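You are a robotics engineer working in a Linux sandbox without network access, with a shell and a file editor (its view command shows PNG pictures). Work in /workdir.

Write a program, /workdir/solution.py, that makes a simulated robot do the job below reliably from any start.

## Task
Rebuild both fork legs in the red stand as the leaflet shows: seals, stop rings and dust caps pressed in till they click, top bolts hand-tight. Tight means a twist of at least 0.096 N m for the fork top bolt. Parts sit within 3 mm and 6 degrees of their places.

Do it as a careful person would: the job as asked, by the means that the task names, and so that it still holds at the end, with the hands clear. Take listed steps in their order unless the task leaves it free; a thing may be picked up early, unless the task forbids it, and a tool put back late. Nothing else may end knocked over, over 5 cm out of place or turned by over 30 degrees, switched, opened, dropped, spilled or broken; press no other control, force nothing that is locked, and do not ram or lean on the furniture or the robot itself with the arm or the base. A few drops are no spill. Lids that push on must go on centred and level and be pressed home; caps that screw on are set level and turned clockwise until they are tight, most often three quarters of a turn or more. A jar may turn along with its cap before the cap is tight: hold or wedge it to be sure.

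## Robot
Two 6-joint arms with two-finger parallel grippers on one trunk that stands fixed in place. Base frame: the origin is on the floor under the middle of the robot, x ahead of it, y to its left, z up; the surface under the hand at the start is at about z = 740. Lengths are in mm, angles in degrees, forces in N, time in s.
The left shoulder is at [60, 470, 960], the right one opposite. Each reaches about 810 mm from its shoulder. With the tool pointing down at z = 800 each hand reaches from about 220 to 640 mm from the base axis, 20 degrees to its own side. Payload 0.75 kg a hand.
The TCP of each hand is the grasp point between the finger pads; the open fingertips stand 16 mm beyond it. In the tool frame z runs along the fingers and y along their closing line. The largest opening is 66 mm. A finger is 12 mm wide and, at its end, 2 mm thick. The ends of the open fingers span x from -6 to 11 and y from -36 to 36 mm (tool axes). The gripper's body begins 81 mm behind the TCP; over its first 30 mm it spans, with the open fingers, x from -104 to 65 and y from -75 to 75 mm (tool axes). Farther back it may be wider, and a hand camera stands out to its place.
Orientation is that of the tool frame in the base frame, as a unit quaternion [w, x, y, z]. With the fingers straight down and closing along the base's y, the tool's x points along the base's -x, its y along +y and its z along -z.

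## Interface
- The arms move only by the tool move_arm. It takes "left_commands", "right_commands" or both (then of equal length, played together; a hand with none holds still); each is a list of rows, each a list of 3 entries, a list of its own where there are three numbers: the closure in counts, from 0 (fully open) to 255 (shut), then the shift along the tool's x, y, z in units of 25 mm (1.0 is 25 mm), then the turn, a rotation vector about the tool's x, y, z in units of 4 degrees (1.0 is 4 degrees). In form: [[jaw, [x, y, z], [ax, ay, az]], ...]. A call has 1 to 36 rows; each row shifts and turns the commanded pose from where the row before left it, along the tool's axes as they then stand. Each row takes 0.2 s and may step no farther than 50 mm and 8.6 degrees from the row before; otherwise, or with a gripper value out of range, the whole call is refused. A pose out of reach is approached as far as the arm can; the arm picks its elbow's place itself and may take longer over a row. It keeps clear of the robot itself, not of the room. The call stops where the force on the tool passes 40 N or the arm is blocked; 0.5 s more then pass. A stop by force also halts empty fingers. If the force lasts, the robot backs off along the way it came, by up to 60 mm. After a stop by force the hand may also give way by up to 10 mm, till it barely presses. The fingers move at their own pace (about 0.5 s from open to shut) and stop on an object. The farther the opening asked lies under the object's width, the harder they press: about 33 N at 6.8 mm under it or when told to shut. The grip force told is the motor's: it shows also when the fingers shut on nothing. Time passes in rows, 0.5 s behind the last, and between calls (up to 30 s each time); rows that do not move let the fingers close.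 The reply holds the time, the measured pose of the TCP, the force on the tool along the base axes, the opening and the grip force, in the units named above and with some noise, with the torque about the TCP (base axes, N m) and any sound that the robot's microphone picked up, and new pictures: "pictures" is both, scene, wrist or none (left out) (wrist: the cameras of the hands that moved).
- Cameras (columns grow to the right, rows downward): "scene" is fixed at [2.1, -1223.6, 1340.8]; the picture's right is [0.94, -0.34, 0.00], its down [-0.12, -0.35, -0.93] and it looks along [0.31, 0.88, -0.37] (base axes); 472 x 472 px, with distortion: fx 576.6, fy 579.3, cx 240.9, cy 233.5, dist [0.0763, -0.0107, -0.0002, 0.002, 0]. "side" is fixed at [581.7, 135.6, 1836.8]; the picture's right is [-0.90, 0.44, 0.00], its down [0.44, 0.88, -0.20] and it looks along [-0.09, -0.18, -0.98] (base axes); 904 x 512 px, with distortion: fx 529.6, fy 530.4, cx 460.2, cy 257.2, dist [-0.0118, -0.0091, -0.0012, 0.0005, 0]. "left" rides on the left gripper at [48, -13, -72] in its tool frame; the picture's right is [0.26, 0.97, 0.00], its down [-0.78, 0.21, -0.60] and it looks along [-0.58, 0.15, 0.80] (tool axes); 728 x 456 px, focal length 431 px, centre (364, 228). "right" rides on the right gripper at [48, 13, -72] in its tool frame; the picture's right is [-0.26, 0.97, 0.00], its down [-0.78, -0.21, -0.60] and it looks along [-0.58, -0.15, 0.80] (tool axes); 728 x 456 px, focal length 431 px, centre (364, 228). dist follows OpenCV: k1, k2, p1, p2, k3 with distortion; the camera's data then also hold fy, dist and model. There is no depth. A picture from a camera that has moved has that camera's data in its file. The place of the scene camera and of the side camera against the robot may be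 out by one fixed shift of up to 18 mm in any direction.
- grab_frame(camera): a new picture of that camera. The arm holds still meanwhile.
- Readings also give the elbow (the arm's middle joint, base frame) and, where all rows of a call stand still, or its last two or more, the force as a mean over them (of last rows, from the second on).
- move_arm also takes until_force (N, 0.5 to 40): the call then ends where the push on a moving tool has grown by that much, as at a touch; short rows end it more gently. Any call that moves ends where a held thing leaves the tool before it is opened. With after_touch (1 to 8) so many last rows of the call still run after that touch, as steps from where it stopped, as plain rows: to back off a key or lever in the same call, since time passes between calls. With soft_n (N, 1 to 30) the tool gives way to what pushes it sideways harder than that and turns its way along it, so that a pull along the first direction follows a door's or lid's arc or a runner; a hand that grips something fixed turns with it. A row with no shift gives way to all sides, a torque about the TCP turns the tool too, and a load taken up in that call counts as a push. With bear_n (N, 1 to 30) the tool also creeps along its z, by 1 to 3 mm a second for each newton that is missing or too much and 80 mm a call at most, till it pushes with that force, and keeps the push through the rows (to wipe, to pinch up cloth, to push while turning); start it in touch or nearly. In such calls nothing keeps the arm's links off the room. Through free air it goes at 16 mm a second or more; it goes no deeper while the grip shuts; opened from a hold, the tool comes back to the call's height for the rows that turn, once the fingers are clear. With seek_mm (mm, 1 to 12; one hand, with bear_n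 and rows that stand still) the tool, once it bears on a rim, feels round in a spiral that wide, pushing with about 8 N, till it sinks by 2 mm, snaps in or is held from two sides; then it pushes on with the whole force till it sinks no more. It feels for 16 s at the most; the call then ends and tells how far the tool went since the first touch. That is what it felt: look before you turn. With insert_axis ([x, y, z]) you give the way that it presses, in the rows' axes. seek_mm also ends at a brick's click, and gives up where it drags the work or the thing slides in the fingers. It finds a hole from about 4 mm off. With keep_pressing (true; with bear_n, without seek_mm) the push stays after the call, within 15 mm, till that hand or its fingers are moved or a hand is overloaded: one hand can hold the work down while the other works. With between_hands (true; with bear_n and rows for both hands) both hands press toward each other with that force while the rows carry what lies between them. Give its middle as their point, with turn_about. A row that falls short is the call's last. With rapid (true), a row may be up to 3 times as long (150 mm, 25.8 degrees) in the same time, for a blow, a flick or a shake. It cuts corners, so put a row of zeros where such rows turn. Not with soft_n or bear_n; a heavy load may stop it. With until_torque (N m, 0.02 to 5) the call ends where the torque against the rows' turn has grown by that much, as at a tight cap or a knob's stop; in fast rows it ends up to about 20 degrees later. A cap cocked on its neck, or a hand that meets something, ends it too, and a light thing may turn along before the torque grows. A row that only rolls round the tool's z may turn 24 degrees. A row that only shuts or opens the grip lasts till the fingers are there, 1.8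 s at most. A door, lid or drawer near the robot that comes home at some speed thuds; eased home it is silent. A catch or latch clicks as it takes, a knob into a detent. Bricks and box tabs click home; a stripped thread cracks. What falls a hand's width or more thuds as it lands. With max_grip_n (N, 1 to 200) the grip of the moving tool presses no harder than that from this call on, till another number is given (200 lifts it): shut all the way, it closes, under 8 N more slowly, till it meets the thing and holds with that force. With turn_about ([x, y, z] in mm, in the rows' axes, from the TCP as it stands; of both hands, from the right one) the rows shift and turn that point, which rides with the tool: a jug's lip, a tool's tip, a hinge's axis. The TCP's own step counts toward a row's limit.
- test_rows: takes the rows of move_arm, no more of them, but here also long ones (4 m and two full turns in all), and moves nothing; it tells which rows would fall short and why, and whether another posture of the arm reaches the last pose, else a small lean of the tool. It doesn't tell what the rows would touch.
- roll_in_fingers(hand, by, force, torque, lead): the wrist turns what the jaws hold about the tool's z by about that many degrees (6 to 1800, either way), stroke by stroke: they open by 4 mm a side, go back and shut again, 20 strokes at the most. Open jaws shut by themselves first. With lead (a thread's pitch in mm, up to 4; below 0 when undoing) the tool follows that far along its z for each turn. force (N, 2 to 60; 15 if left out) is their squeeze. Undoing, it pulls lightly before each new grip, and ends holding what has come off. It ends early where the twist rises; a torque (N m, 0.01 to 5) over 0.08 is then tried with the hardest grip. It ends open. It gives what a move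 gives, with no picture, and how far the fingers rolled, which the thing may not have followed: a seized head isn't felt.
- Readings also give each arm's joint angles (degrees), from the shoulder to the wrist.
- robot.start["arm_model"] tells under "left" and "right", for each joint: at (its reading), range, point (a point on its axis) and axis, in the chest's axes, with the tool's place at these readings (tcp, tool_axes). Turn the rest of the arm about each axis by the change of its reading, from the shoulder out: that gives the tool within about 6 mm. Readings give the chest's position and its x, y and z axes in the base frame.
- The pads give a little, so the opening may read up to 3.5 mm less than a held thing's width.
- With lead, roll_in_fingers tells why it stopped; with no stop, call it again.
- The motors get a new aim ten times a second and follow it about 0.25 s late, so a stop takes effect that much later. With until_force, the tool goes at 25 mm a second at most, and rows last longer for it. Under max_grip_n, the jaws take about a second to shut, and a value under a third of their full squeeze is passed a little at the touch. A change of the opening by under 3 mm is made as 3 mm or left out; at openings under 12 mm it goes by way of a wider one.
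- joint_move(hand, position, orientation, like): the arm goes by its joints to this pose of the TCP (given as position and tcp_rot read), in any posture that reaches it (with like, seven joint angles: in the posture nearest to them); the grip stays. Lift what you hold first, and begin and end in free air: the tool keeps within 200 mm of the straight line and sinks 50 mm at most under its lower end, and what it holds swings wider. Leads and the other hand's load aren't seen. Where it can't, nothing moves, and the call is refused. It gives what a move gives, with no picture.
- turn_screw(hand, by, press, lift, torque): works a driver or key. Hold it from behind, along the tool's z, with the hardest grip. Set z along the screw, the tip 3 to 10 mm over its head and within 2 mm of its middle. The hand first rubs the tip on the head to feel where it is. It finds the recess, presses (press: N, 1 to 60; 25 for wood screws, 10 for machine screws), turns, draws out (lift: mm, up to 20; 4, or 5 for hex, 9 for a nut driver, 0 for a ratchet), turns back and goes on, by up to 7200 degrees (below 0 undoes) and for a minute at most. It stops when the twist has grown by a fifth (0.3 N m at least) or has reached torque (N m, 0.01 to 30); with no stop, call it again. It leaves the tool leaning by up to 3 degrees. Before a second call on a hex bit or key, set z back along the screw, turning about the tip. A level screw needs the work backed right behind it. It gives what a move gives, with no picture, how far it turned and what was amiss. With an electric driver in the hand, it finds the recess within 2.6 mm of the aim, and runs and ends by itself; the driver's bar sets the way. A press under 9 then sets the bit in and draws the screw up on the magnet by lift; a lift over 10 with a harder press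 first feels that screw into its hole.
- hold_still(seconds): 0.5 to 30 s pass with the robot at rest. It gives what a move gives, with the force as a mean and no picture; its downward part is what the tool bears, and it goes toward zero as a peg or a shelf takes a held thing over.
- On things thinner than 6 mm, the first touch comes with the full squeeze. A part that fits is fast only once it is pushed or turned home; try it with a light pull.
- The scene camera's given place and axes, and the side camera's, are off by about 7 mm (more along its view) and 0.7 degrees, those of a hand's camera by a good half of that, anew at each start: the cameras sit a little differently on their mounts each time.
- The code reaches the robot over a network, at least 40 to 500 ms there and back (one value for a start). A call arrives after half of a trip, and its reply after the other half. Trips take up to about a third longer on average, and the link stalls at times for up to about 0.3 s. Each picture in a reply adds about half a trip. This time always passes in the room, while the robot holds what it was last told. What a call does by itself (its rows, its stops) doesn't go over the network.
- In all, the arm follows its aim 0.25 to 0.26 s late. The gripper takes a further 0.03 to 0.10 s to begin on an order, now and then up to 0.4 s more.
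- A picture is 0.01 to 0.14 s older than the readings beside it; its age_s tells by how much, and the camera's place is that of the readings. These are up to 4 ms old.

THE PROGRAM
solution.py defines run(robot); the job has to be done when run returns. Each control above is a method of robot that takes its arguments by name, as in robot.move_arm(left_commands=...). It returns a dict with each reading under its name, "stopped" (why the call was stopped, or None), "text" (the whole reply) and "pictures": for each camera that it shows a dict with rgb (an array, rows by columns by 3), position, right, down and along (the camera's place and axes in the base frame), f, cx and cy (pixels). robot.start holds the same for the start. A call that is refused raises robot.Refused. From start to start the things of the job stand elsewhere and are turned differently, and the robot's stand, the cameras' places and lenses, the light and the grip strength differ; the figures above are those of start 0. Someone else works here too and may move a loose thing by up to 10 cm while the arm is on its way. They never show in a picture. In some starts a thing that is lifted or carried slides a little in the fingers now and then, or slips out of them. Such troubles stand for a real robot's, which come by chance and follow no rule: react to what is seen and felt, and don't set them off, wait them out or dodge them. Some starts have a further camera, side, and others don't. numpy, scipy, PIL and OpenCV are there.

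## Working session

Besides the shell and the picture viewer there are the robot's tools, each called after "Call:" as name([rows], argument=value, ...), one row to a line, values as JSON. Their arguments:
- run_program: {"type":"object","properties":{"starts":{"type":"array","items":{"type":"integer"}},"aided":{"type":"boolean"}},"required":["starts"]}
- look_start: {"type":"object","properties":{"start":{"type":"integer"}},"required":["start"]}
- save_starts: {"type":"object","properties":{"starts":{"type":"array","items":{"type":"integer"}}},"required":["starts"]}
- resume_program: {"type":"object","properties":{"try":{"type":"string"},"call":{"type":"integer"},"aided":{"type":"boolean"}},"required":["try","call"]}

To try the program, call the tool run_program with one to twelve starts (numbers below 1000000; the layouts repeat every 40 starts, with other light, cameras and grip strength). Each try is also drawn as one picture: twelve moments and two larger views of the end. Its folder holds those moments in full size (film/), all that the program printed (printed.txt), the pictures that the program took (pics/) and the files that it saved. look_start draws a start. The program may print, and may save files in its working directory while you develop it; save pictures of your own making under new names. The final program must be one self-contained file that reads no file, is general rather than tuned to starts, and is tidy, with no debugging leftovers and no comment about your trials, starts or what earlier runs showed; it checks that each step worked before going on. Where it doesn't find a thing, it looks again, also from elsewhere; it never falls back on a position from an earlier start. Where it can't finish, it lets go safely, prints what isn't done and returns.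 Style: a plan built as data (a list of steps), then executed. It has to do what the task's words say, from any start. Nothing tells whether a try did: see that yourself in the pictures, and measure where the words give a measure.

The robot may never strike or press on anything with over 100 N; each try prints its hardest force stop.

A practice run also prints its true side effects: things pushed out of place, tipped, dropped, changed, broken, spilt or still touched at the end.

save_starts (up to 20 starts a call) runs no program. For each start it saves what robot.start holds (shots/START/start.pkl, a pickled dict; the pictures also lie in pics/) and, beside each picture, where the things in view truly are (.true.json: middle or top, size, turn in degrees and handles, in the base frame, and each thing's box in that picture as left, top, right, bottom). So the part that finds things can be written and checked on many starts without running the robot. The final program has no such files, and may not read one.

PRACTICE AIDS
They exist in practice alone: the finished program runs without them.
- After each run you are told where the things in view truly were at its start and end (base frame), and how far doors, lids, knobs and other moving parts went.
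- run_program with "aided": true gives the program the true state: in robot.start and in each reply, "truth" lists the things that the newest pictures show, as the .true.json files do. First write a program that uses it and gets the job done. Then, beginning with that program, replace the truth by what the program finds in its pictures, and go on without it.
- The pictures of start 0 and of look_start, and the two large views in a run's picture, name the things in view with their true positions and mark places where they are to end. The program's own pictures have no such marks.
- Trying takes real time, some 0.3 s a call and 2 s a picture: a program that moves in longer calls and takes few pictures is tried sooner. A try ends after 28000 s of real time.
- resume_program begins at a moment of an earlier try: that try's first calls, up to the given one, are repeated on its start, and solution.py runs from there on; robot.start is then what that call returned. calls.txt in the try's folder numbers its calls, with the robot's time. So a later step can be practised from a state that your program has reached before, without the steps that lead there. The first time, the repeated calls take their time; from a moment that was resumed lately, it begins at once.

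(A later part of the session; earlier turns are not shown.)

```bash
cd /workdir; cat src/70_fetching.py
```

```text
# ---------------------------------------------------------------------------------------------------- fetching parts

STOCK = dict({kind: 2 for kind in HANDLING}, driver=1)
SURE, SEEN = 0.6, 0.45
SURE_OF = {"ring": 0.45, "damper": 0.52, "spring": 0.55, "spacer": 0.68}
TABLE_LOW, TABLE_HIGH = np.array([230.0, -620]), np.array([760.0, 620])
PINCH = frame([2.0, 0, 8])
PAD_GIVE = 0.35
IN_HAND_SPREAD = np.array([2.0, 0.5, 2.0, 1.0, 6.0, 1.0])
# How far a part is tipped and how high it is over the floor when it is let go, from the best way to the last resort.
RELEASES = ((0, 0), (7, 0), (14, 1), (24, 4), (40, 15))


def squeeze_of(arm):
    """How the fingers, whose pads give a little, make a held rubber ring oval, as a stretch of its own frame."""
    if not HANDLING[arm.held.kind].gap:
        return np.eye(3)
    across = unit(arm.held.pose[1, :3] * [1, 1, 0])
    width = arm.gap + PAD_GIVE * arm.grip_force
    return np.eye(3) - max(0.0, 1 - width / (2 * arm.held.shape.radius)) * np.outer(across, across)


class Porter(Crew):
    """Knows where the loose parts lie, and takes them up and puts them down."""

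    def __init__(self, robot):
        super().__init__(robot)
        self.fitted, self.driver_home = set(), None

    def missing(self, kind):
        held = [arm.held for arm in self.arms.values() if arm.held]
        return (STOCK[kind] - sum(part.kind == kind for part in self.room.parts + held)
                - sum((hand, kind) in self.fitted for hand in HANDS))

    def note(self, fits):
        """Notes the surest of some sightings (part, by how much it is surer than need be), as far as parts are missing."""
        for part, surplus in sorted(fits, key=lambda fit: -fit[1]):
            if surplus > 0 and self.missing(part.kind) > 0 and not taken(part.place, self.room.parts):
                self.room.parts.append(part)

    def census(self, views, kinds, low=TABLE_LOW, high=TABLE_HIGH):
        """Notes the missing parts of these kinds that the views show, at their homes or anywhere else."""
        for home in self.room.homes:
            if home.kind in kinds and not taken(home.place, self.room.parts):
                others = bodies_near(home.place, self.room.parts)
                part, sureness = refit(best_views(views, home.pose, others), home.kind, home.pose, others, 1.0, 0.5)
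                self.note([(Part(home.kind, home.pose) if norm(part.place - home.place) < 2.5 else part, sureness - SEEN)])
        self.note([(part, sureness - SURE_OF.get(kind, SURE)) for kind in kinds if self.missing(kind) > 0
                   for part, sureness in spot(views, kind, low, high, self.room.parts)])

    def take_stock(self):
        """Finds the kit and all its loose parts."""
        views = [view for arm in self.arms.values() for view in self.survey(arm)]
        self.room.parts = [part for part in self.room.parts if part.place[2] > RIM - 30]
        self.census(views, STOCK)
        for kind in STOCK:
            self.search(kind)

    def search(self, kind, around=None):
        """Looks for the missing parts of a kind, first round a place and then all over the table."""
        cells = floor_cells(TABLE_LOW + 30, TABLE_HIGH - 30)
        apart = norm((cells - (DRIVER_HOME if around is None else around))[:, :2])
        for radius, distance in ((125, 270), (300, 320), (900, 360))[2 * (around is None):]:
            for arm in sorted(self.arms.values(), key=lambda arm: norm(cells[apart.argmin()] - arm.base)):
                own = cells[(apart < radius) & (cells[:, 1] * SIDE[arm.hand] > -70)]
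                if self.missing(kind) <= 0 or len(own) < 10:
                    continue
                self.park(arm.other)
                self.unanchor(arm)
                views, margin = [], 25 + SHAPES[kind].top
                for view in self.sweep(arm, own, distance):
                    views.append(view)
                    self.census(views, [kind], own[:, :2].min(0) - margin, own[:, :2].max(0) + margin)
                    if self.missing(kind) <= 0:
                        break

    def sight(self, arm, part):
        """Looks at a part from near by and corrects its pose. A part that is not there any more counts as lost."""
        view, = self.look(arm)
        others = bodies_near(part.place, [other for other in self.room.parts if other is not part])
        if view.shows(carry(part.pose, circle(part.shape.radius / 2)), others).mean() < 0.25 and part.kind != "tube":
            return
        level = abs(part.pose[2, 2]) > 0.996 or (abs(part.pose[2, 2]) < 0.02 and part.kind in HOLDERS)
        found, sureness = refit([view], part.kind, part.pose, others, 2.0, 0.7 if level else 4.0, (26, 9, 4, 2))
        if sureness < SEEN:
            self.room.parts.remove(part)
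            arm.lost = part
            raise Trouble("the %s is not where it was" % part.kind)
        part.pose = found.pose

    def approach(self, arm, part, grasps, costs):
        """Brings the open hand before a part and looks at it. Gives the best pick, if there is one."""
        for attempt in range(5):
            pick, expected = plan_pick(arm, part, grasps, costs), part.pose
            if np.isinf(pick.cost):
                return None
            arm.jaw = jaw_for(pick.gap)
            arm.shunned.append(arm.joints_for(part.pose @ pick.grasp))
            if arm.travel_to_any([arm.joints_for(drawn_back(part.pose @ pick.grasp, ENTRY))]):
                self.sight(arm, part)
                knuckle = carry(pick.grasp, -Z * 22)
                if norm(carry(part.pose, knuckle) - carry(expected, knuckle)) < 4 + 2 * attempt:
                    return pick
                arm.shunned.pop()
        return None

    def take(self, arm, part, grasps, costs):
        """Picks a part up in the best way, which is shunned from then on if it fails. Tells whether there is a way at all."""
        self.park(arm.other)
        self.unanchor(arm)
        pick = self.approach(arm, part, grasps, costs)
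        if pick is None:
            return False
        arm.glide(drawn_back(part.pose @ pick.grasp, HOVER), 12)
        self.sight(arm, part)
        goal = part.pose @ pick.grasp
        tips = carry(goal, finger_balls(pick.gap)[:, :3])
        grazing = self.room.distance(tips, [part] + [(hand, part.kind) for hand in HANDS]).min() < 1.0
        goal = shifted(goal, Z * 2 * grazing)
        arm.glide(shifted(drawn_back(goal, 1), Z), 7)
        arm.settle(goal, PINCH[:3, 3], 0.8, 1.2, 10, height=0.6)
        if grazing:
            arm.dip(PINCH[:3, 3], 4)
        self.grip(arm, part)
        arm.glide(shifted(arm.pose, Z * 45), 8)
        self.find_in_hand(arm, self.look(arm))
        arm.shunned.pop()
        self.room.homes = [home for home in self.room.homes if norm(home.place - part.place) > 10]
        return True

    def grip(self, arm, part):
        """Shuts the fingers on a part, which draws its axis into their middle plane."""
        handling, pose = HANDLING[part.kind], inverse(arm.pose) @ part.pose
        if handling.either_end and pose[2, 2] > 0:
            pose = pose @ UPSIDE_DOWN
        if part.kind == "driver" and self.driver_home is None:
            self.driver_home = part.pose if part.pose[2, 2] > 0.99 else frame(DRIVER_HOME)
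        middle, axis = pose[:3, 3], pose[:3, 2]
        pinched = middle + axis * ((PINCH[:3, 3] - middle) @ axis)
        straight = frame(pinched * [1, 0, 1], turn_onto(axis, axis * [1, 0, 1]))
        self.room.parts.remove(part)
        arm.held = Part(part.kind, straight @ shifted(pose, -pinched))
        if handling.gap:
            arm.set_gap(handling.width + 1.5, 2, max_grip_n=handling.force)
        arm.set_gap(handling.gap, 3, max_grip_n=handling.force)
        if arm.gap > handling.width if handling.gap else not arm.feels_held():
            arm.lose()

    def find_in_hand(self, arm, views, others=()):
        """Measures how the held part sits in the fingers, also when it has swung or slid in them. Tells whether it is seen."""
        kind, tool = arm.held.kind, views[0].tool
        pivot = tool @ PINCH

        def fitted(guess):
            pose, share, count = fit_body(views, arm.held.shape, guess, IN_HAND_SPREAD, pivot, others, (25, 8, 4, 2),
                                          squeeze_of(arm))
            return (0.6 * share + 0.4 * likeness(views, kind, pose, others)) * (count > 15), pose

        sureness, pose = fitted(tool @ arm.held.pose)
        if sureness < 0.62:
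            guesses = [shifted(pivot @ frame(np.zeros(3), about(1, swing)) @ inverse(PINCH) @ arm.held.pose, -Z * slide)
                       for slide in (0, 5, 10) for swing in (0, 7, -7, 15, -15, 28, -28) if slide or swing]
            guesses.sort(key=lambda guess: -likeness(views, kind, guess, others))
            best = max(map(fitted, guesses[:2]), key=lambda fit: fit[0])
            if best[0] > max(0.55 if others else 0.42, sureness + 0.08):
                sureness, pose = best
        if not arm.feels_held() and (sureness < 0.4 or not HANDLING[kind].gap):
            arm.lose()
        if sureness > 0.35:
            arm.held.pose = inverse(tool) @ pose
        return sureness > 0.35

    def let_go(self, arm):
        """Opens the fingers and takes the hand away. Gives the part as it was at that moment."""
        part, arm.held = Part(arm.held.kind, arm.pose @ arm.held.pose), None
        arm.set_gap(release_gap(part.kind), 2)
        self.room.parts.append(part)
        arm.clear_off()
        return part

    def rests(self, arm, kind):
        """Poses in which a part can be laid aside on an arm's half of the tray: in its holder, or where there is most room."""
        if kind in HOLDERS and not taken(holder_pose(kind, arm.hand)[:3, 3], self.room.parts):
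            return [holder_pose(kind, arm.hand)]
        cells = floor_cells((320, 40), (540, 340)) * [1, SIDE[arm.hand], 1]
        around = np.array([circle(radius, 0, 20) for radius in range(0, 70, 5)])
        room = np.cumprod((self.room.distance(cells[:, None, None] + around) > 5.5).all(2), 1).sum(1)
        spots = [cells[np.argmax(room - norm(cells[:, :2] - [x, y * SIDE[arm.hand]]) / 40)] for x, y in ((420, 250), (340, 70))]
        return [shifted(pose, np.r_[spot[:2], TRAY]) for spot in spots for pose in attitudes(kind) if pose[2, 2] > -0.5]

    @staticmethod
    def leant(arm, poses, lean):
        """Poses of the held part, tipped so that the fingers point more steeply down, and no lower than they were."""
        tools = poses @ inverse(arm.held.pose)
        headings = about(2, np.degrees(np.arctan2(tools[..., 1, 2], tools[..., 0, 2])))
        tipped = frame(poses[..., :3, 3], headings @ about(1, lean) @ np.swapaxes(headings, -1, -2) @ poses[..., :3, :3])
        outline = carry(inverse(arm.held.pose), arm.load[:, :3])
        sunk = (poses[..., 2, :3] @ outline.T).min(-1) - (tipped[..., 2, :3] @ outline.T).min(-1)
        return shifted(tipped, Z * np.maximum(sunk, 0)[..., None])

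    def set_down(self, arm, rests):
        """Puts the held part down at the handiest of some poses, tipped only if it must be, and looks whether it stays."""
        kind, angles = arm.held.kind, np.arange(-180, 180, 6)
        self.park(arm.other)
        self.unanchor(arm)
        resting = np.array([turned_about(rest, angles) for rest in rests]).reshape(-1, 4, 4)
        given = np.tile(np.abs(angles) / 4 * (kind == "driver"), len(rests)) + 3 * (resting[:, 2, 2] < 0.5)
        poses = np.array([shifted(self.leant(arm, resting, lean), Z * drop) for lean, drop in RELEASES])
        tools = poses @ inverse(arm.held.pose)
        cost = pose_costs(arm, [tools, shifted(tools, Z * 45)], release_gap(kind), [(hand, kind) for hand in HANDS if kind in THIN],
                          -4.0, given=given + np.sum(RELEASES, 1)[:, None])
        if np.isinf(cost.min()):
            raise Trouble("the %s hand finds no way to put the %s down" % (arm.hand, kind))
        best = np.unravel_index(cost.argmin(), cost.shape)
        if not arm.travel_to_any([arm.joints_for(shifted(tools[best], Z * 45))]):
            raise Trouble("the %s hand cannot get to where it would put the %s down" % (arm.hand, kind))
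        self.find_in_hand(arm, self.look(arm))
        goal = poses[best] @ inverse(arm.held.pose)
        arm.glide(shifted(goal, Z * 6))
        arm.settle(goal, arm.held.place, 1.0, 1.5, 5, hover=(2.5, 9))
        for _ in range(2):
            if arm.above(goal, arm.held.place) > 1.5:
                arm.dip(arm.held.place, arm.above(goal, arm.held.place) + 1)
        part = self.let_go(arm)
        part.pose = resting[best[1]]
        self.room.homes.append(Part(kind, part.pose))
        self.sight(arm, part)

    def put_aside(self, arm):
        """Puts the driver back where it stood, and any other part where it can be taken up anew."""
        if arm.held.kind == "driver":
            self.set_down(arm, [self.driver_home])
            self.driver_home = None
        else:
            self.set_down(arm, self.rests(arm, arm.held.kind))

    def relay(self, arm, part, grasps, costs):
        """Moves a part, with either hand and in any grasp, to where the arm can take it in one of the grasps it needs."""
        rests = self.rests(arm, part.kind)
        handy = np.array([plan_pick(arm, Part(part.kind, rest), grasps, costs).cost for rest in rests])
        any_grasps = grasps_of(part.kind, ALL_TILTS)[0]
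        for k in np.argsort(handy)[:np.isfinite(handy).sum()]:
            for porter in (arm, arm.other):
                if self.take(porter, part, any_grasps, set_down_costs(porter, part.kind, any_grasps, rests[k])):
                    self.set_down(porter, [rests[k]])
                    return self.room.parts[-1]
        raise Trouble("the hands find no way to take the %s" % part.kind)

    def fetch(self, arm, kind, spot):
        """Takes up a part so that the arm can then hold it upright at a spot."""
        for hand in self.arms.values():
            if hand.held and (hand is not arm or hand.held.kind != kind):
                self.put_aside(hand)
        if arm.held:
            return
        grasps, costs = grasps_of(kind)
        costs = costs + set_down_costs(arm, kind, grasps, frame(spot))
        if not any(part.kind == kind for part in self.room.parts):
            self.search(kind)
        parts = [part for part in self.room.parts if part.kind == kind]
        if not parts:
            raise Trouble("no %s is to be seen" % kind)
        part = max(parts, key=lambda part: part.place[1] * SIDE[arm.hand] + 1000 * (part.place[2] > 900))
        if not self.take(arm, part, grasps, costs) and not self.take(arm, self.relay(arm, part, grasps, costs), grasps, costs):
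            raise Trouble("the %s hand finds no way to take the %s" % (arm.hand, kind))
```

```bash
cd /workdir; cat src/75_fitting.py
```

```text
# ---------------------------------------------------------------------------------------------------- fitting parts

@dataclass(frozen=True)
class Seat:
    """Where a part goes: through which mouth, and how high its middle is then.

    It hovers over the mouth till it is centred to within so many mm. Its tip enters to a first depth, helped by pushes
    if need be, and is then led on to a last one. The fingers stay over the mouth by a margin.
    """
    mouth: str
    height: float
    within: float
    entry: float
    depth: float = 0.0
    margin: float = 1.0
    pushes: tuple = ()
    hover: float = 3.0


SEATS = {
    "washer": Seat("leg", 940.3, 0.8, 0, margin=0.3),
    "seal": Seat("leg", 948, 0.6, 5, margin=0),
    "ring": Seat("leg", 954, 0.8, 0, margin=0.3),
    "driver": Seat("leg", 983, 0.8, 5, pushes=(6, 11), hover=4.5),
    "tube": Seat("leg", 936, 0.8, 20, 150, 7, (4, 8)),
    "cap": Seat("tube top", 965, 0.5, 0),
    "damper": Seat("tube top", 856, 1.2, 12, 90, 1.5),
    "spring": Seat("tube top", 966, 0.8, 9, 60, 3, (2,)),
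    "spacer": Seat("tube top", 1039, 0.6, 6, 12, 1.5, (2,)),
    "bolt": Seat("tube top", 1072, 0.6, 5.5, pushes=(2, 4)),
}
OUT_IN_THE_OPEN = ("driver", "tube", "cap", "bolt")
# Under which part's top the driver's face is led before it presses, as a depth under the leg's mouth.
DRIVING_DEPTH = {"seal": 9.0, "ring": 7.5}
FIRM_PUSH = (8, 13, 18, 22, 25, 28, 31, 33, 35, 36, 37)
CAP_TOP = 973.5
TAMPED, TAMPING_GAP = ("washer", "seal", "ring"), 22


def mouth_of(hand, kind):
    return SHAPES[SEATS[kind].mouth], frame(LEG[hand])


def tilt_of(part):
    return angle_between(part.pose[:3, 2] * np.sign(part.pose[2, 2]), Z)


def over_mouth(part):
    """How far the highest point of a part stands over its mouth."""
    tilt = np.radians(tilt_of(part))
    return part.place[2] + part.shape.top * np.cos(tilt) + part.shape.radius * np.sin(tilt) - SHAPES[SEATS[part.kind].mouth].top


def sticks_out(part):
    """Whether a part at its mouth is caught there instead of being on the way to its seat."""
    if part.kind in ("driver", "tube", "bolt"):
        return part.kind == "driver" or part.place[2] > SEATS[part.kind].height + 4 or tilt_of(part) > 9
    return over_mouth(part) > {"washer": 0, "ring": 0, "seal": 2}.get(part.kind, 4)


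class Fitter(Porter):
    """Puts the parts into the legs. Each leg is built by the arm on its side while the other one looks on."""

    def __init__(self, robot):
        super().__init__(robot)
        self.cap_height, self.clicks_before, self.anchored = {}, {}, {}

    def tip(self, arm):
        return carry(arm.held.pose, Z * arm.held.shape.bottom)

    def over(self, arm, height, aside=np.zeros(3)):
        """The tool's pose with the held part upright and its tip so high over the mouth, or as low as the fingers allow."""
        seat, part = SEATS[arm.held.kind], arm.pose @ arm.held.pose
        mouth = SHAPES[seat.mouth]
        upright = frame(LEG[arm.hand] + aside + Z * (mouth.top + height - arm.held.shape.bottom),
                        turn_onto(part[:3, 2], Z) @ part[:3, :3])
        tool = upright @ inverse(arm.held.pose)
        fingers = carry(tool, finger_balls(arm.gap)[:, :3])
        above = fingers[norm((fingers - LEG[arm.hand])[:, :2]) < mouth.radius + 3, 2]
        return shifted(tool, Z * max(0.0, mouth.top + seat.margin - above.min(initial=np.inf)))

    def watch(self, arm, target):
        """Brings the other arm's camera to where it sees a target beside this arm. Gives the arms that can look."""
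        watcher, (centres, radii) = arm.other, arm.balls(arm.q, loaded=False)

        def blocked(_, cameras):
            line = target + np.linspace(0.3, 1, 8)[:, None, None] * (cameras[:, :3, 3] - target)
            room = self.room.distance(line, [(arm.hand, "leg"), (arm.hand, "tube")]).min(0)
            hand = (cdist(line.reshape(-1, 3), centres[0]) - radii).min(1).reshape(line.shape[:2]).min(0)
            return 0.4 * np.maximum(25 - room, 0) + 0.4 * np.maximum(25 - hand, 0)

        return [arm, watcher] if self.face(watcher, target, (145, 185, 240), 22, blocked, 18) else [arm]

    def gauge(self, arms, afresh=False):
        """Measures the held part against the mouth. Tells whether it was seen well.

        The mouth is found afresh only while the part is high over it and hides little. An onlooker that misses it is left out.
        """
        arm, mouth = arms[0], mouth_of(arms[0].hand, arms[0].held.kind)
        for looker in arms:
            looker.base = self.anchored.get(looker.hand, looker.base)
        views = self.look(*arms)
        if afresh:
            held = [(arm.held.shape, arm.pose @ arm.held.pose)]
            seen = [anchor(view, *mouth, held) or anchor(view, *mouth, held, 5.0) for view in views]
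            if not any(seen):
                return False
            if not seen[-1]:
                del arms[1:], views[1:]
            self.anchored = {looker.hand: looker.base for looker in arms}
        if not self.find_in_hand(arm, views, [mouth]):
            return False
        tool = views[0].tool
        pose = fit_together(views, mouth, arm.held.shape, tool @ arm.held.pose, IN_HAND_SPREAD / 2, tool @ PINCH, squeeze_of(arm))
        arm.held.pose = inverse(views[0].tool) @ pose
        return True

    def bring_over(self, arm):
        """Carries the held part over its mouth. Gives the arms that can look at it there."""
        kind, shape = arm.held.kind, arm.held.shape
        seat = SEATS[kind]
        top = SHAPES[seat.mouth].top
        poses = turned_about(frame(LEG[arm.hand] + Z * (top + 5 - shape.bottom)), np.arange(0, 360, 4)) @ inverse(arm.held.pose)
        sinking = min(5 + max(seat.entry, seat.depth), carry(poses[0], LOWEST_CORNER[180])[2] - top - seat.margin - 5)
        stages = [poses, shifted(poses, Z * 22), shifted(poses, -Z * max(sinking, 0))]
        cost = pose_costs(arm, stages, release_gap(kind), fingers=-1)
        if kind == "bolt":
            cost = cost + np.minimum(np.roll(cost, 9), 12)
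        if np.isinf(cost.min()):
            self.put_aside(arm)
            raise Trouble("the %s sits in the hand so that it cannot be put in" % kind)
        joints = [arm.joints_for(poses[cost.argmin()]) for poses in stages]
        self.park(arm.other)
        if not arm.travel_to_any([joints[1]]):
            raise Trouble("the %s hand cannot get over the leg" % arm.hand)
        self.anchored = {}
        arm.claims = joints + [arm.joints_for(drawn_back(stages[2][cost.argmin()], 45))]
        arms = self.watch(arm, LEG[arm.hand] + Z * (top + 5))
        arm.claims = []
        return arms

    def centre(self, arms, aside):
        """Measures and corrects till a dip of the shoulder alone would bring the held part into the middle of the mouth."""
        arm = arms[0]
        seat, lean = SEATS[arm.held.kind], np.clip(80 / arm.held.shape.length, 0.7, 2.0)
        for attempt in range(6):
            arm.settle(self.over(arm, 0, aside), self.tip(arm), 0.65 * seat.within, lean, 6, hover=(seat.hover, seat.hover + 6))
            if self.gauge(arms):
                goal = self.over(arm, 0, aside)
                miss = arm.miss(goal, self.tip(arm), after_dip=True)
                if (norm(miss[:2]) < seat.within * (1 + attempt / 4) and norm(miss[3:]) < 2 * lean
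                        and seat.hover - 2 < self.short_of(arm, goal) < seat.hover + 8):
                    return True
        return False

    def short_of(self, arm, goal):
        return arm.above(goal, self.tip(arm))

    def enter(self, arms, leeway):
        """Dips the centred part into the mouth, or down onto it. Tells whether it has got there."""
        arm, seat = arms[0], SEATS[arms[0].held.kind]
        goal = self.over(arm, -seat.entry)
        arm.dip(self.tip(arm), self.short_of(arm, self.over(arm, -min(seat.entry + 0.5, 7) if seat.entry else 0.3)))
        if seat.entry > 7:
            arm.glide(goal, 2.5, touching=True)
        for _ in range(0 if seat.entry > 7 else 1 if seat.entry else 2):
            if self.short_of(arm, goal) > 0.8:
                arm.dip(self.tip(arm), min((2 if seat.entry else 1) * self.short_of(arm, goal), 4))
        for force in seat.pushes:
            if self.short_of(arm, goal) > 2:
                arm.push(self.tip(arm), [force])
        seen = self.gauge(arms)
        tip = carry(arm.pose, self.tip(arm)) - LEG[arm.hand] - Z * SHAPES[seat.mouth].top
        upright = angle_between((arm.pose @ arm.held.pose)[:3, 2], Z) < 7
        if not seat.entry:
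            return norm(tip[:2]) < 2 * seat.within + leeway + 0.5 * (not seen) and upright
        return norm(tip[:2]) < 3 and -tip[2] > 0.55 * seat.entry and upright

    def lower(self, arm):
        """Leads the part that has entered farther down, as long as it follows."""
        depth = SEATS[arm.held.kind].depth
        for stage in np.linspace(0, depth, 1 + int(np.ceil(depth / 40)))[1:]:
            goal = self.over(arm, -stage)
            if arm.glide(goal, 2.0 if depth < 20 else 5.0, touching=True) or self.short_of(arm, goal) > 10:
                return

    def lead_in(self, arm):
        """Leads the held part into its mouth as far as the fingers can follow, or else puts it aside. Tells which."""
        kind, arms = arm.held.kind, self.bring_over(arm)
        seat = SEATS[kind]
        for attempt in range(3 if kind == "driver" else 5):
            if not (self.gauge(arms, afresh=True) or self.gauge(arms, afresh=True)):
                arm.shunned.append(arm.q)
                break
            arm.glide(self.over(arm, seat.hover + 4), 5)
            self.gauge(arms)
            aside = (attempt > 2) * 0.7 * about(2, 180 * attempt) @ unit(arm.pose[:3, 2] * [1, 1, 0])
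            if self.centre(arms, aside) and self.enter(arms, 0.2 * attempt):
                self.lower(arm)
                return True
            self.lift_out(arm, 22)
        self.put_aside(arm)
        return False

    def lift_out(self, arm, height):
        """Raises the held part till its tip is so high over the mouth."""
        top = SHAPES[SEATS[arm.held.kind].mouth].top
        arm.glide(shifted(arm.pose, Z * max(top + height - carry(arm.pose, self.tip(arm))[2], 2)), 5, touching=True)

    def put_in(self, hand, kind):
        arm = self.arms[hand]
        self.clicks_before.setdefault((hand, kind), arm.clicks)
        if (hand, kind) in self.fitted:
            return
        self.fetch(arm, kind, LEG[hand] + Z * (SHAPES[SEATS[kind].mouth].top + 5 - SHAPES[kind].bottom))
        if not self.lead_in(arm):
            raise Trouble("the %s does not go into its mouth" % kind)
        if kind == "bolt":
            self.start_thread(arm)
        arm.lost = self.let_go(arm)
        self.trace(arm)
        if (hand, kind) not in self.fitted:
            raise Trouble("the %s has not gone into its place" % kind)

    # -- checking

    def trace(self, arm):
        """Finds out what has become of a part that has left the hand. If it left at its mouth and lies nowhere, it is inside."""
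        part = arm.lost
        self.room.parts = [other for other in self.room.parts if other.kind != part.kind or norm(other.place - part.place) > 15]
        at_mouth = norm((part.place - LEG[arm.hand])[:2]) < 30 and part.place[2] > RIM - 30
        if not (at_mouth and self.inspect(arm, part)):
            missing = self.missing(part.kind)
            self.search(part.kind, part.place)
            if at_mouth and part.kind not in OUT_IN_THE_OPEN and self.missing(part.kind) == missing:
                self.fitted.add((arm.hand, part.kind))
        arm.lost = None

    def doubt(self, hand, kind, why):
        """Takes a part for lost at its seat, so that it is looked for again."""
        self.fitted.discard((hand, kind))
        self.arms[hand].lost = Part(kind, frame(LEG[hand] + Z * max(SEATS[kind].height, SHAPES[SEATS[kind].mouth].top)))
        raise Trouble(why)

    def inspect(self, arm, part, tamped=False):
        """Looks for a part at its mouth. Tells whether it has been found, be it in its place or caught on the way."""
        hand, kind, leg = arm.hand, part.kind, LEG[arm.hand]
        mouth = mouth_of(hand, "cap" if kind == "tube" else kind)
        if kind == "tube":
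            self.room.columns[hand, "tube"] = (leg, 13, TUBE_TOP)
        self.room.parts.append(part)
        views = self.views_of(arm, leg + Z * mouth[0].top, 35 if kind in OUT_IN_THE_OPEN else 60)
        self.room.parts.remove(part)
        seen = [anchor(view, *mouth) for view in views]
        if kind == "tube":
            if any(seen):
                self.fitted.add((hand, kind))
                return True
            del self.room.columns[hand, "tube"]
        found, sureness = self.find_on_mouth(views, part, mouth)
        if sureness > SURE and sticks_out(found):
            if kind in TAMPED and not tamped and self.tamp(arm, found):
                return self.inspect(arm, found, tamped=True)
            if kind != "seal" or norm(found.place - leg - Z * (RIM - 6)) > 10:
                self.room.parts.append(found)
                return True
        if kind == "cap":
            return self.find_cap(arm, views)
        if kind in ("damper", "spring"):
            placed = carry(part.pose, Z * part.shape.bottom)[2] < TUBE_TOP - 8
        elif sureness > SURE:
            placed = norm((found.place - leg)[:2]) < 4
        else:
            pose = frame(leg + Z * SEATS[kind].height)
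            found, sureness = refit(views[:1], kind, pose, [mouth], 1.0, 2.0)
            placed = kind not in ("driver", "tube") and sureness > 0.3 and norm(found.place - pose[:3, 3]) < 5
        if placed:
            self.fitted.add((hand, kind))
            if kind == "bolt":
                self.room.columns[hand, "tube"] = (leg, 13, TUBE_TOP + 19)
        return placed

    def views_of(self, arm, target, dip):
        """Fresh views of a target: from the arm's own best vantage, and from the other arm if that looks on."""
        self.face(arm, target, (135, 175, 230), dip, room=18)
        return self.look(*[arm, arm.other][:1 + (np.abs(arm.other.q - PARKED).max() > 8)])

    @staticmethod
    def find_on_mouth(views, part, mouth):
        """The best fit of a part on a mouth, near where it left the hand, and its sureness."""
        tilts = [(0, 0)] + [(tilt, way) for tilt in (15, 30) for way in range(0, 360, 45) if part.shape.length < 70]
        upright = turn_onto(part.pose[:3, 2], Z) @ part.pose[:3, :3] if part.shape.length < 70 else part.pose[:3, :3]
        guesses = [frame(part.place - Z * sunk, about(2, way) @ about(1, tilt) @ about(2, -way) @ upright)
                   for sunk in (0, 4, 8) for tilt, way in tilts]
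        alike = np.array([likeness(views, part.kind, guess, [mouth]) for guess in guesses])
        fits = [refit(views, part.kind, guesses[k], [mouth], 2.5, 8.0, (20, 8, 4, 2)) for k in np.argsort(-alike)[:3]]
        return max(fits, key=lambda fit: fit[1])

    def find_cap(self, arm, views):
        """Looks how far the dust cap has slid down the tube. Tells whether it is on the tube at all."""
        leg = LEG[arm.hand]
        view = self.views_of(arm, leg + Z * (CAP_TOP + 12), 25)[0]
        bodies = [LEGS[HANDS.index(arm.hand)], (SHAPES["tube"], frame(leg + Z * SEATS["tube"].height))]
        anchor(view, *bodies[0], [(SHAPES["cap"], frame(leg + Z * SEATS["cap"].height)), bodies[1]])
        guesses = [frame(leg + Z * height) for height in np.arange(SEATS["cap"].height, TUBE_TOP, 4)]
        alike = [likeness(views + [view], "cap", guess, bodies) for guess in guesses]
        cap, sureness = refit(views + [view], "cap", guesses[np.argmax(alike)], bodies, 1.0, 3.0)
        if sureness > SEEN:
            self.fitted.add((arm.hand, "cap"))
            self.cap_height[arm.hand] = cap.place[2]
            self.room.columns[arm.hand, "cap"] = (leg, 20, cap.place[2] + cap.shape.top)
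        return sureness > SEEN

    # -- pressing

    def clicked(self, hand, kind):
        return self.arms[hand].clicks > self.clicks_before[hand, kind]

    def tamp(self, arm, part):
        """Levels a part that is caught on the leg's mouth under the lower edges of both fingers. Tells whether they reach it."""
        way = grasp(70, 180, 0, 22)
        poses = turned_about(frame(LEG[arm.hand] + Z * RIM), np.arange(0, 360, 5)) @ way
        cost = pose_costs(arm, [shifted(poses, Z * 3), shifted(poses, Z * 45)], TAMPING_GAP, fingers=-2)
        goal, point = poses[cost.argmin()], inverse(way)[:3, 3]
        high = over_mouth(part) + 3
        self.park(arm.other)
        arm.jaw = jaw_for(TAMPING_GAP)
        self.room.parts.append(part)
        there = np.isfinite(cost.min()) and arm.travel_to_any([arm.joints_for(shifted(goal, Z * (high + 22)))])
        self.room.parts.remove(part)
        if not there:
            return False
        anchor(self.look(arm)[0], *mouth_of(arm.hand, part.kind), [(part.shape, part.pose)])
        arm.glide(shifted(goal, Z * (high + 4)), 5)
        arm.settle(goal, point, 0.6, 2.0, 6, hover=(high, high + 8))
        self.bear_down(arm, shifted(goal, -Z), point, 4.0, 5.0)
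        arm.glide(shifted(goal, Z * (high + 22)), 5, touching=True)
        return True

    @staticmethod
    def bear_down(arm, goal, point, step, lag):
        """Dips a point of the tool toward a goal step by step, till it is there or stays behind by more than a lag."""
        wanted = arm.above(goal, point)
        while arm.above(goal, point) > 0.5 and arm.above(goal, point) - wanted < lag:
            wanted = min(wanted, arm.above(goal, point)) - step
            if arm.dip(point, arm.above(goal, point) - wanted):
                return

    def drive_home(self, hand, kind):
        """Presses the part in the leg's mouth home with the driver."""
        arm = self.arms[hand]
        if not self.clicked(hand, kind):
            self.fetch(arm, "driver", LEG[hand] + Z * (RIM + 35))
            if self.lead_in(arm):
                arm.glide(self.over(arm, -DRIVING_DEPTH[kind]), 1.5, touching=True)
                if not self.clicked(hand, kind):
                    arm.push(self.tip(arm), FIRM_PUSH)
                self.lift_out(arm, 28)
        elif not arm.held and self.driver_home is not None:
            self.fetch(arm, "driver", self.driver_home[:3, 3])
        if arm.held:
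            self.put_aside(arm)
        if not self.clicked(hand, kind):
            self.doubt(hand, kind, "the %s does not click" % kind)

    def press_cap(self, hand, kind):
        """Presses the dust cap home with the fingertips on both sides of the tube."""
        if self.clicked(hand, kind):
            return
        arm, ways = self.arms[hand], list(itertools.product(range(42, 70, 4), (0, 180)))
        raised = max(0.0, self.cap_height[hand] - SEATS[kind].height)
        grasps = np.array([grasp(tilt, roll, 0, 0) for tilt, roll in ways])
        goals = turned_about(frame(LEG[hand] + Z * CAP_TOP), np.arange(0, 360, 6))[None] @ grasps[:, None]
        highs = shifted(goals, Z * (raised + 8))
        before = shifted(self.before(highs), Z * 8)
        cost = pose_costs(arm, [shifted(goals, Z * 8), highs, before], 46, [(hand, "cap")],
                          given=np.array([[((tilt - 55) / 10) ** 2 + 3 * (roll == 0)] for tilt, roll in ways]))
        best = np.unravel_index(cost.argmin(), cost.shape)
        goal, corner = goals[best], LOWEST_CORNER[ways[best[0]][1]]
        self.park(arm.other)
        arm.jaw = jaw_for(46)
        if np.isinf(cost.min()) or not arm.travel_to_any([arm.joints_for(before[best])]):
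            raise Trouble("the %s hand cannot reach the dust cap" % hand)
        for _ in range(2):
            anchor(self.look(arm)[0], SHAPES["capped leg" if raised < 3 else "leg"], frame(LEG[hand]))
            arm.glide(highs[best])
        arm.set_gap(29.5, 2)
        for height in np.arange(raised - 4, 7, -10):
            if arm.glide(shifted(goal, Z * height), 3, touching=True) or arm.above(goal, corner) > height + 8:
                break
        else:
            arm.settle(goal, corner, 0.7, 1.5, 6, hover=(3, 10))
            arm.dip(corner, arm.above(goal, corner) + 2)
            if not self.clicked(hand, kind):
                arm.push(corner, FIRM_PUSH[:7])
        arm.glide(shifted(arm.pose, Z * 10), 4, touching=True)
        arm.set_gap(46, 2)
        arm.glide(self.before(arm.pose), 10, touching=True)
        if not self.clicked(hand, kind):
            self.doubt(hand, kind, "the dust cap does not click")
        if self.find_cap(arm, []) and self.cap_height[hand] > SEATS[kind].height + 4:
            self.clicks_before[hand, kind] = arm.clicks
            raise Trouble("the dust cap is not home")

    @staticmethod
    def before(poses):
        return shifted(poses, -50 * unit(poses[..., :3, 2] * [1, 1, 0]))
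```

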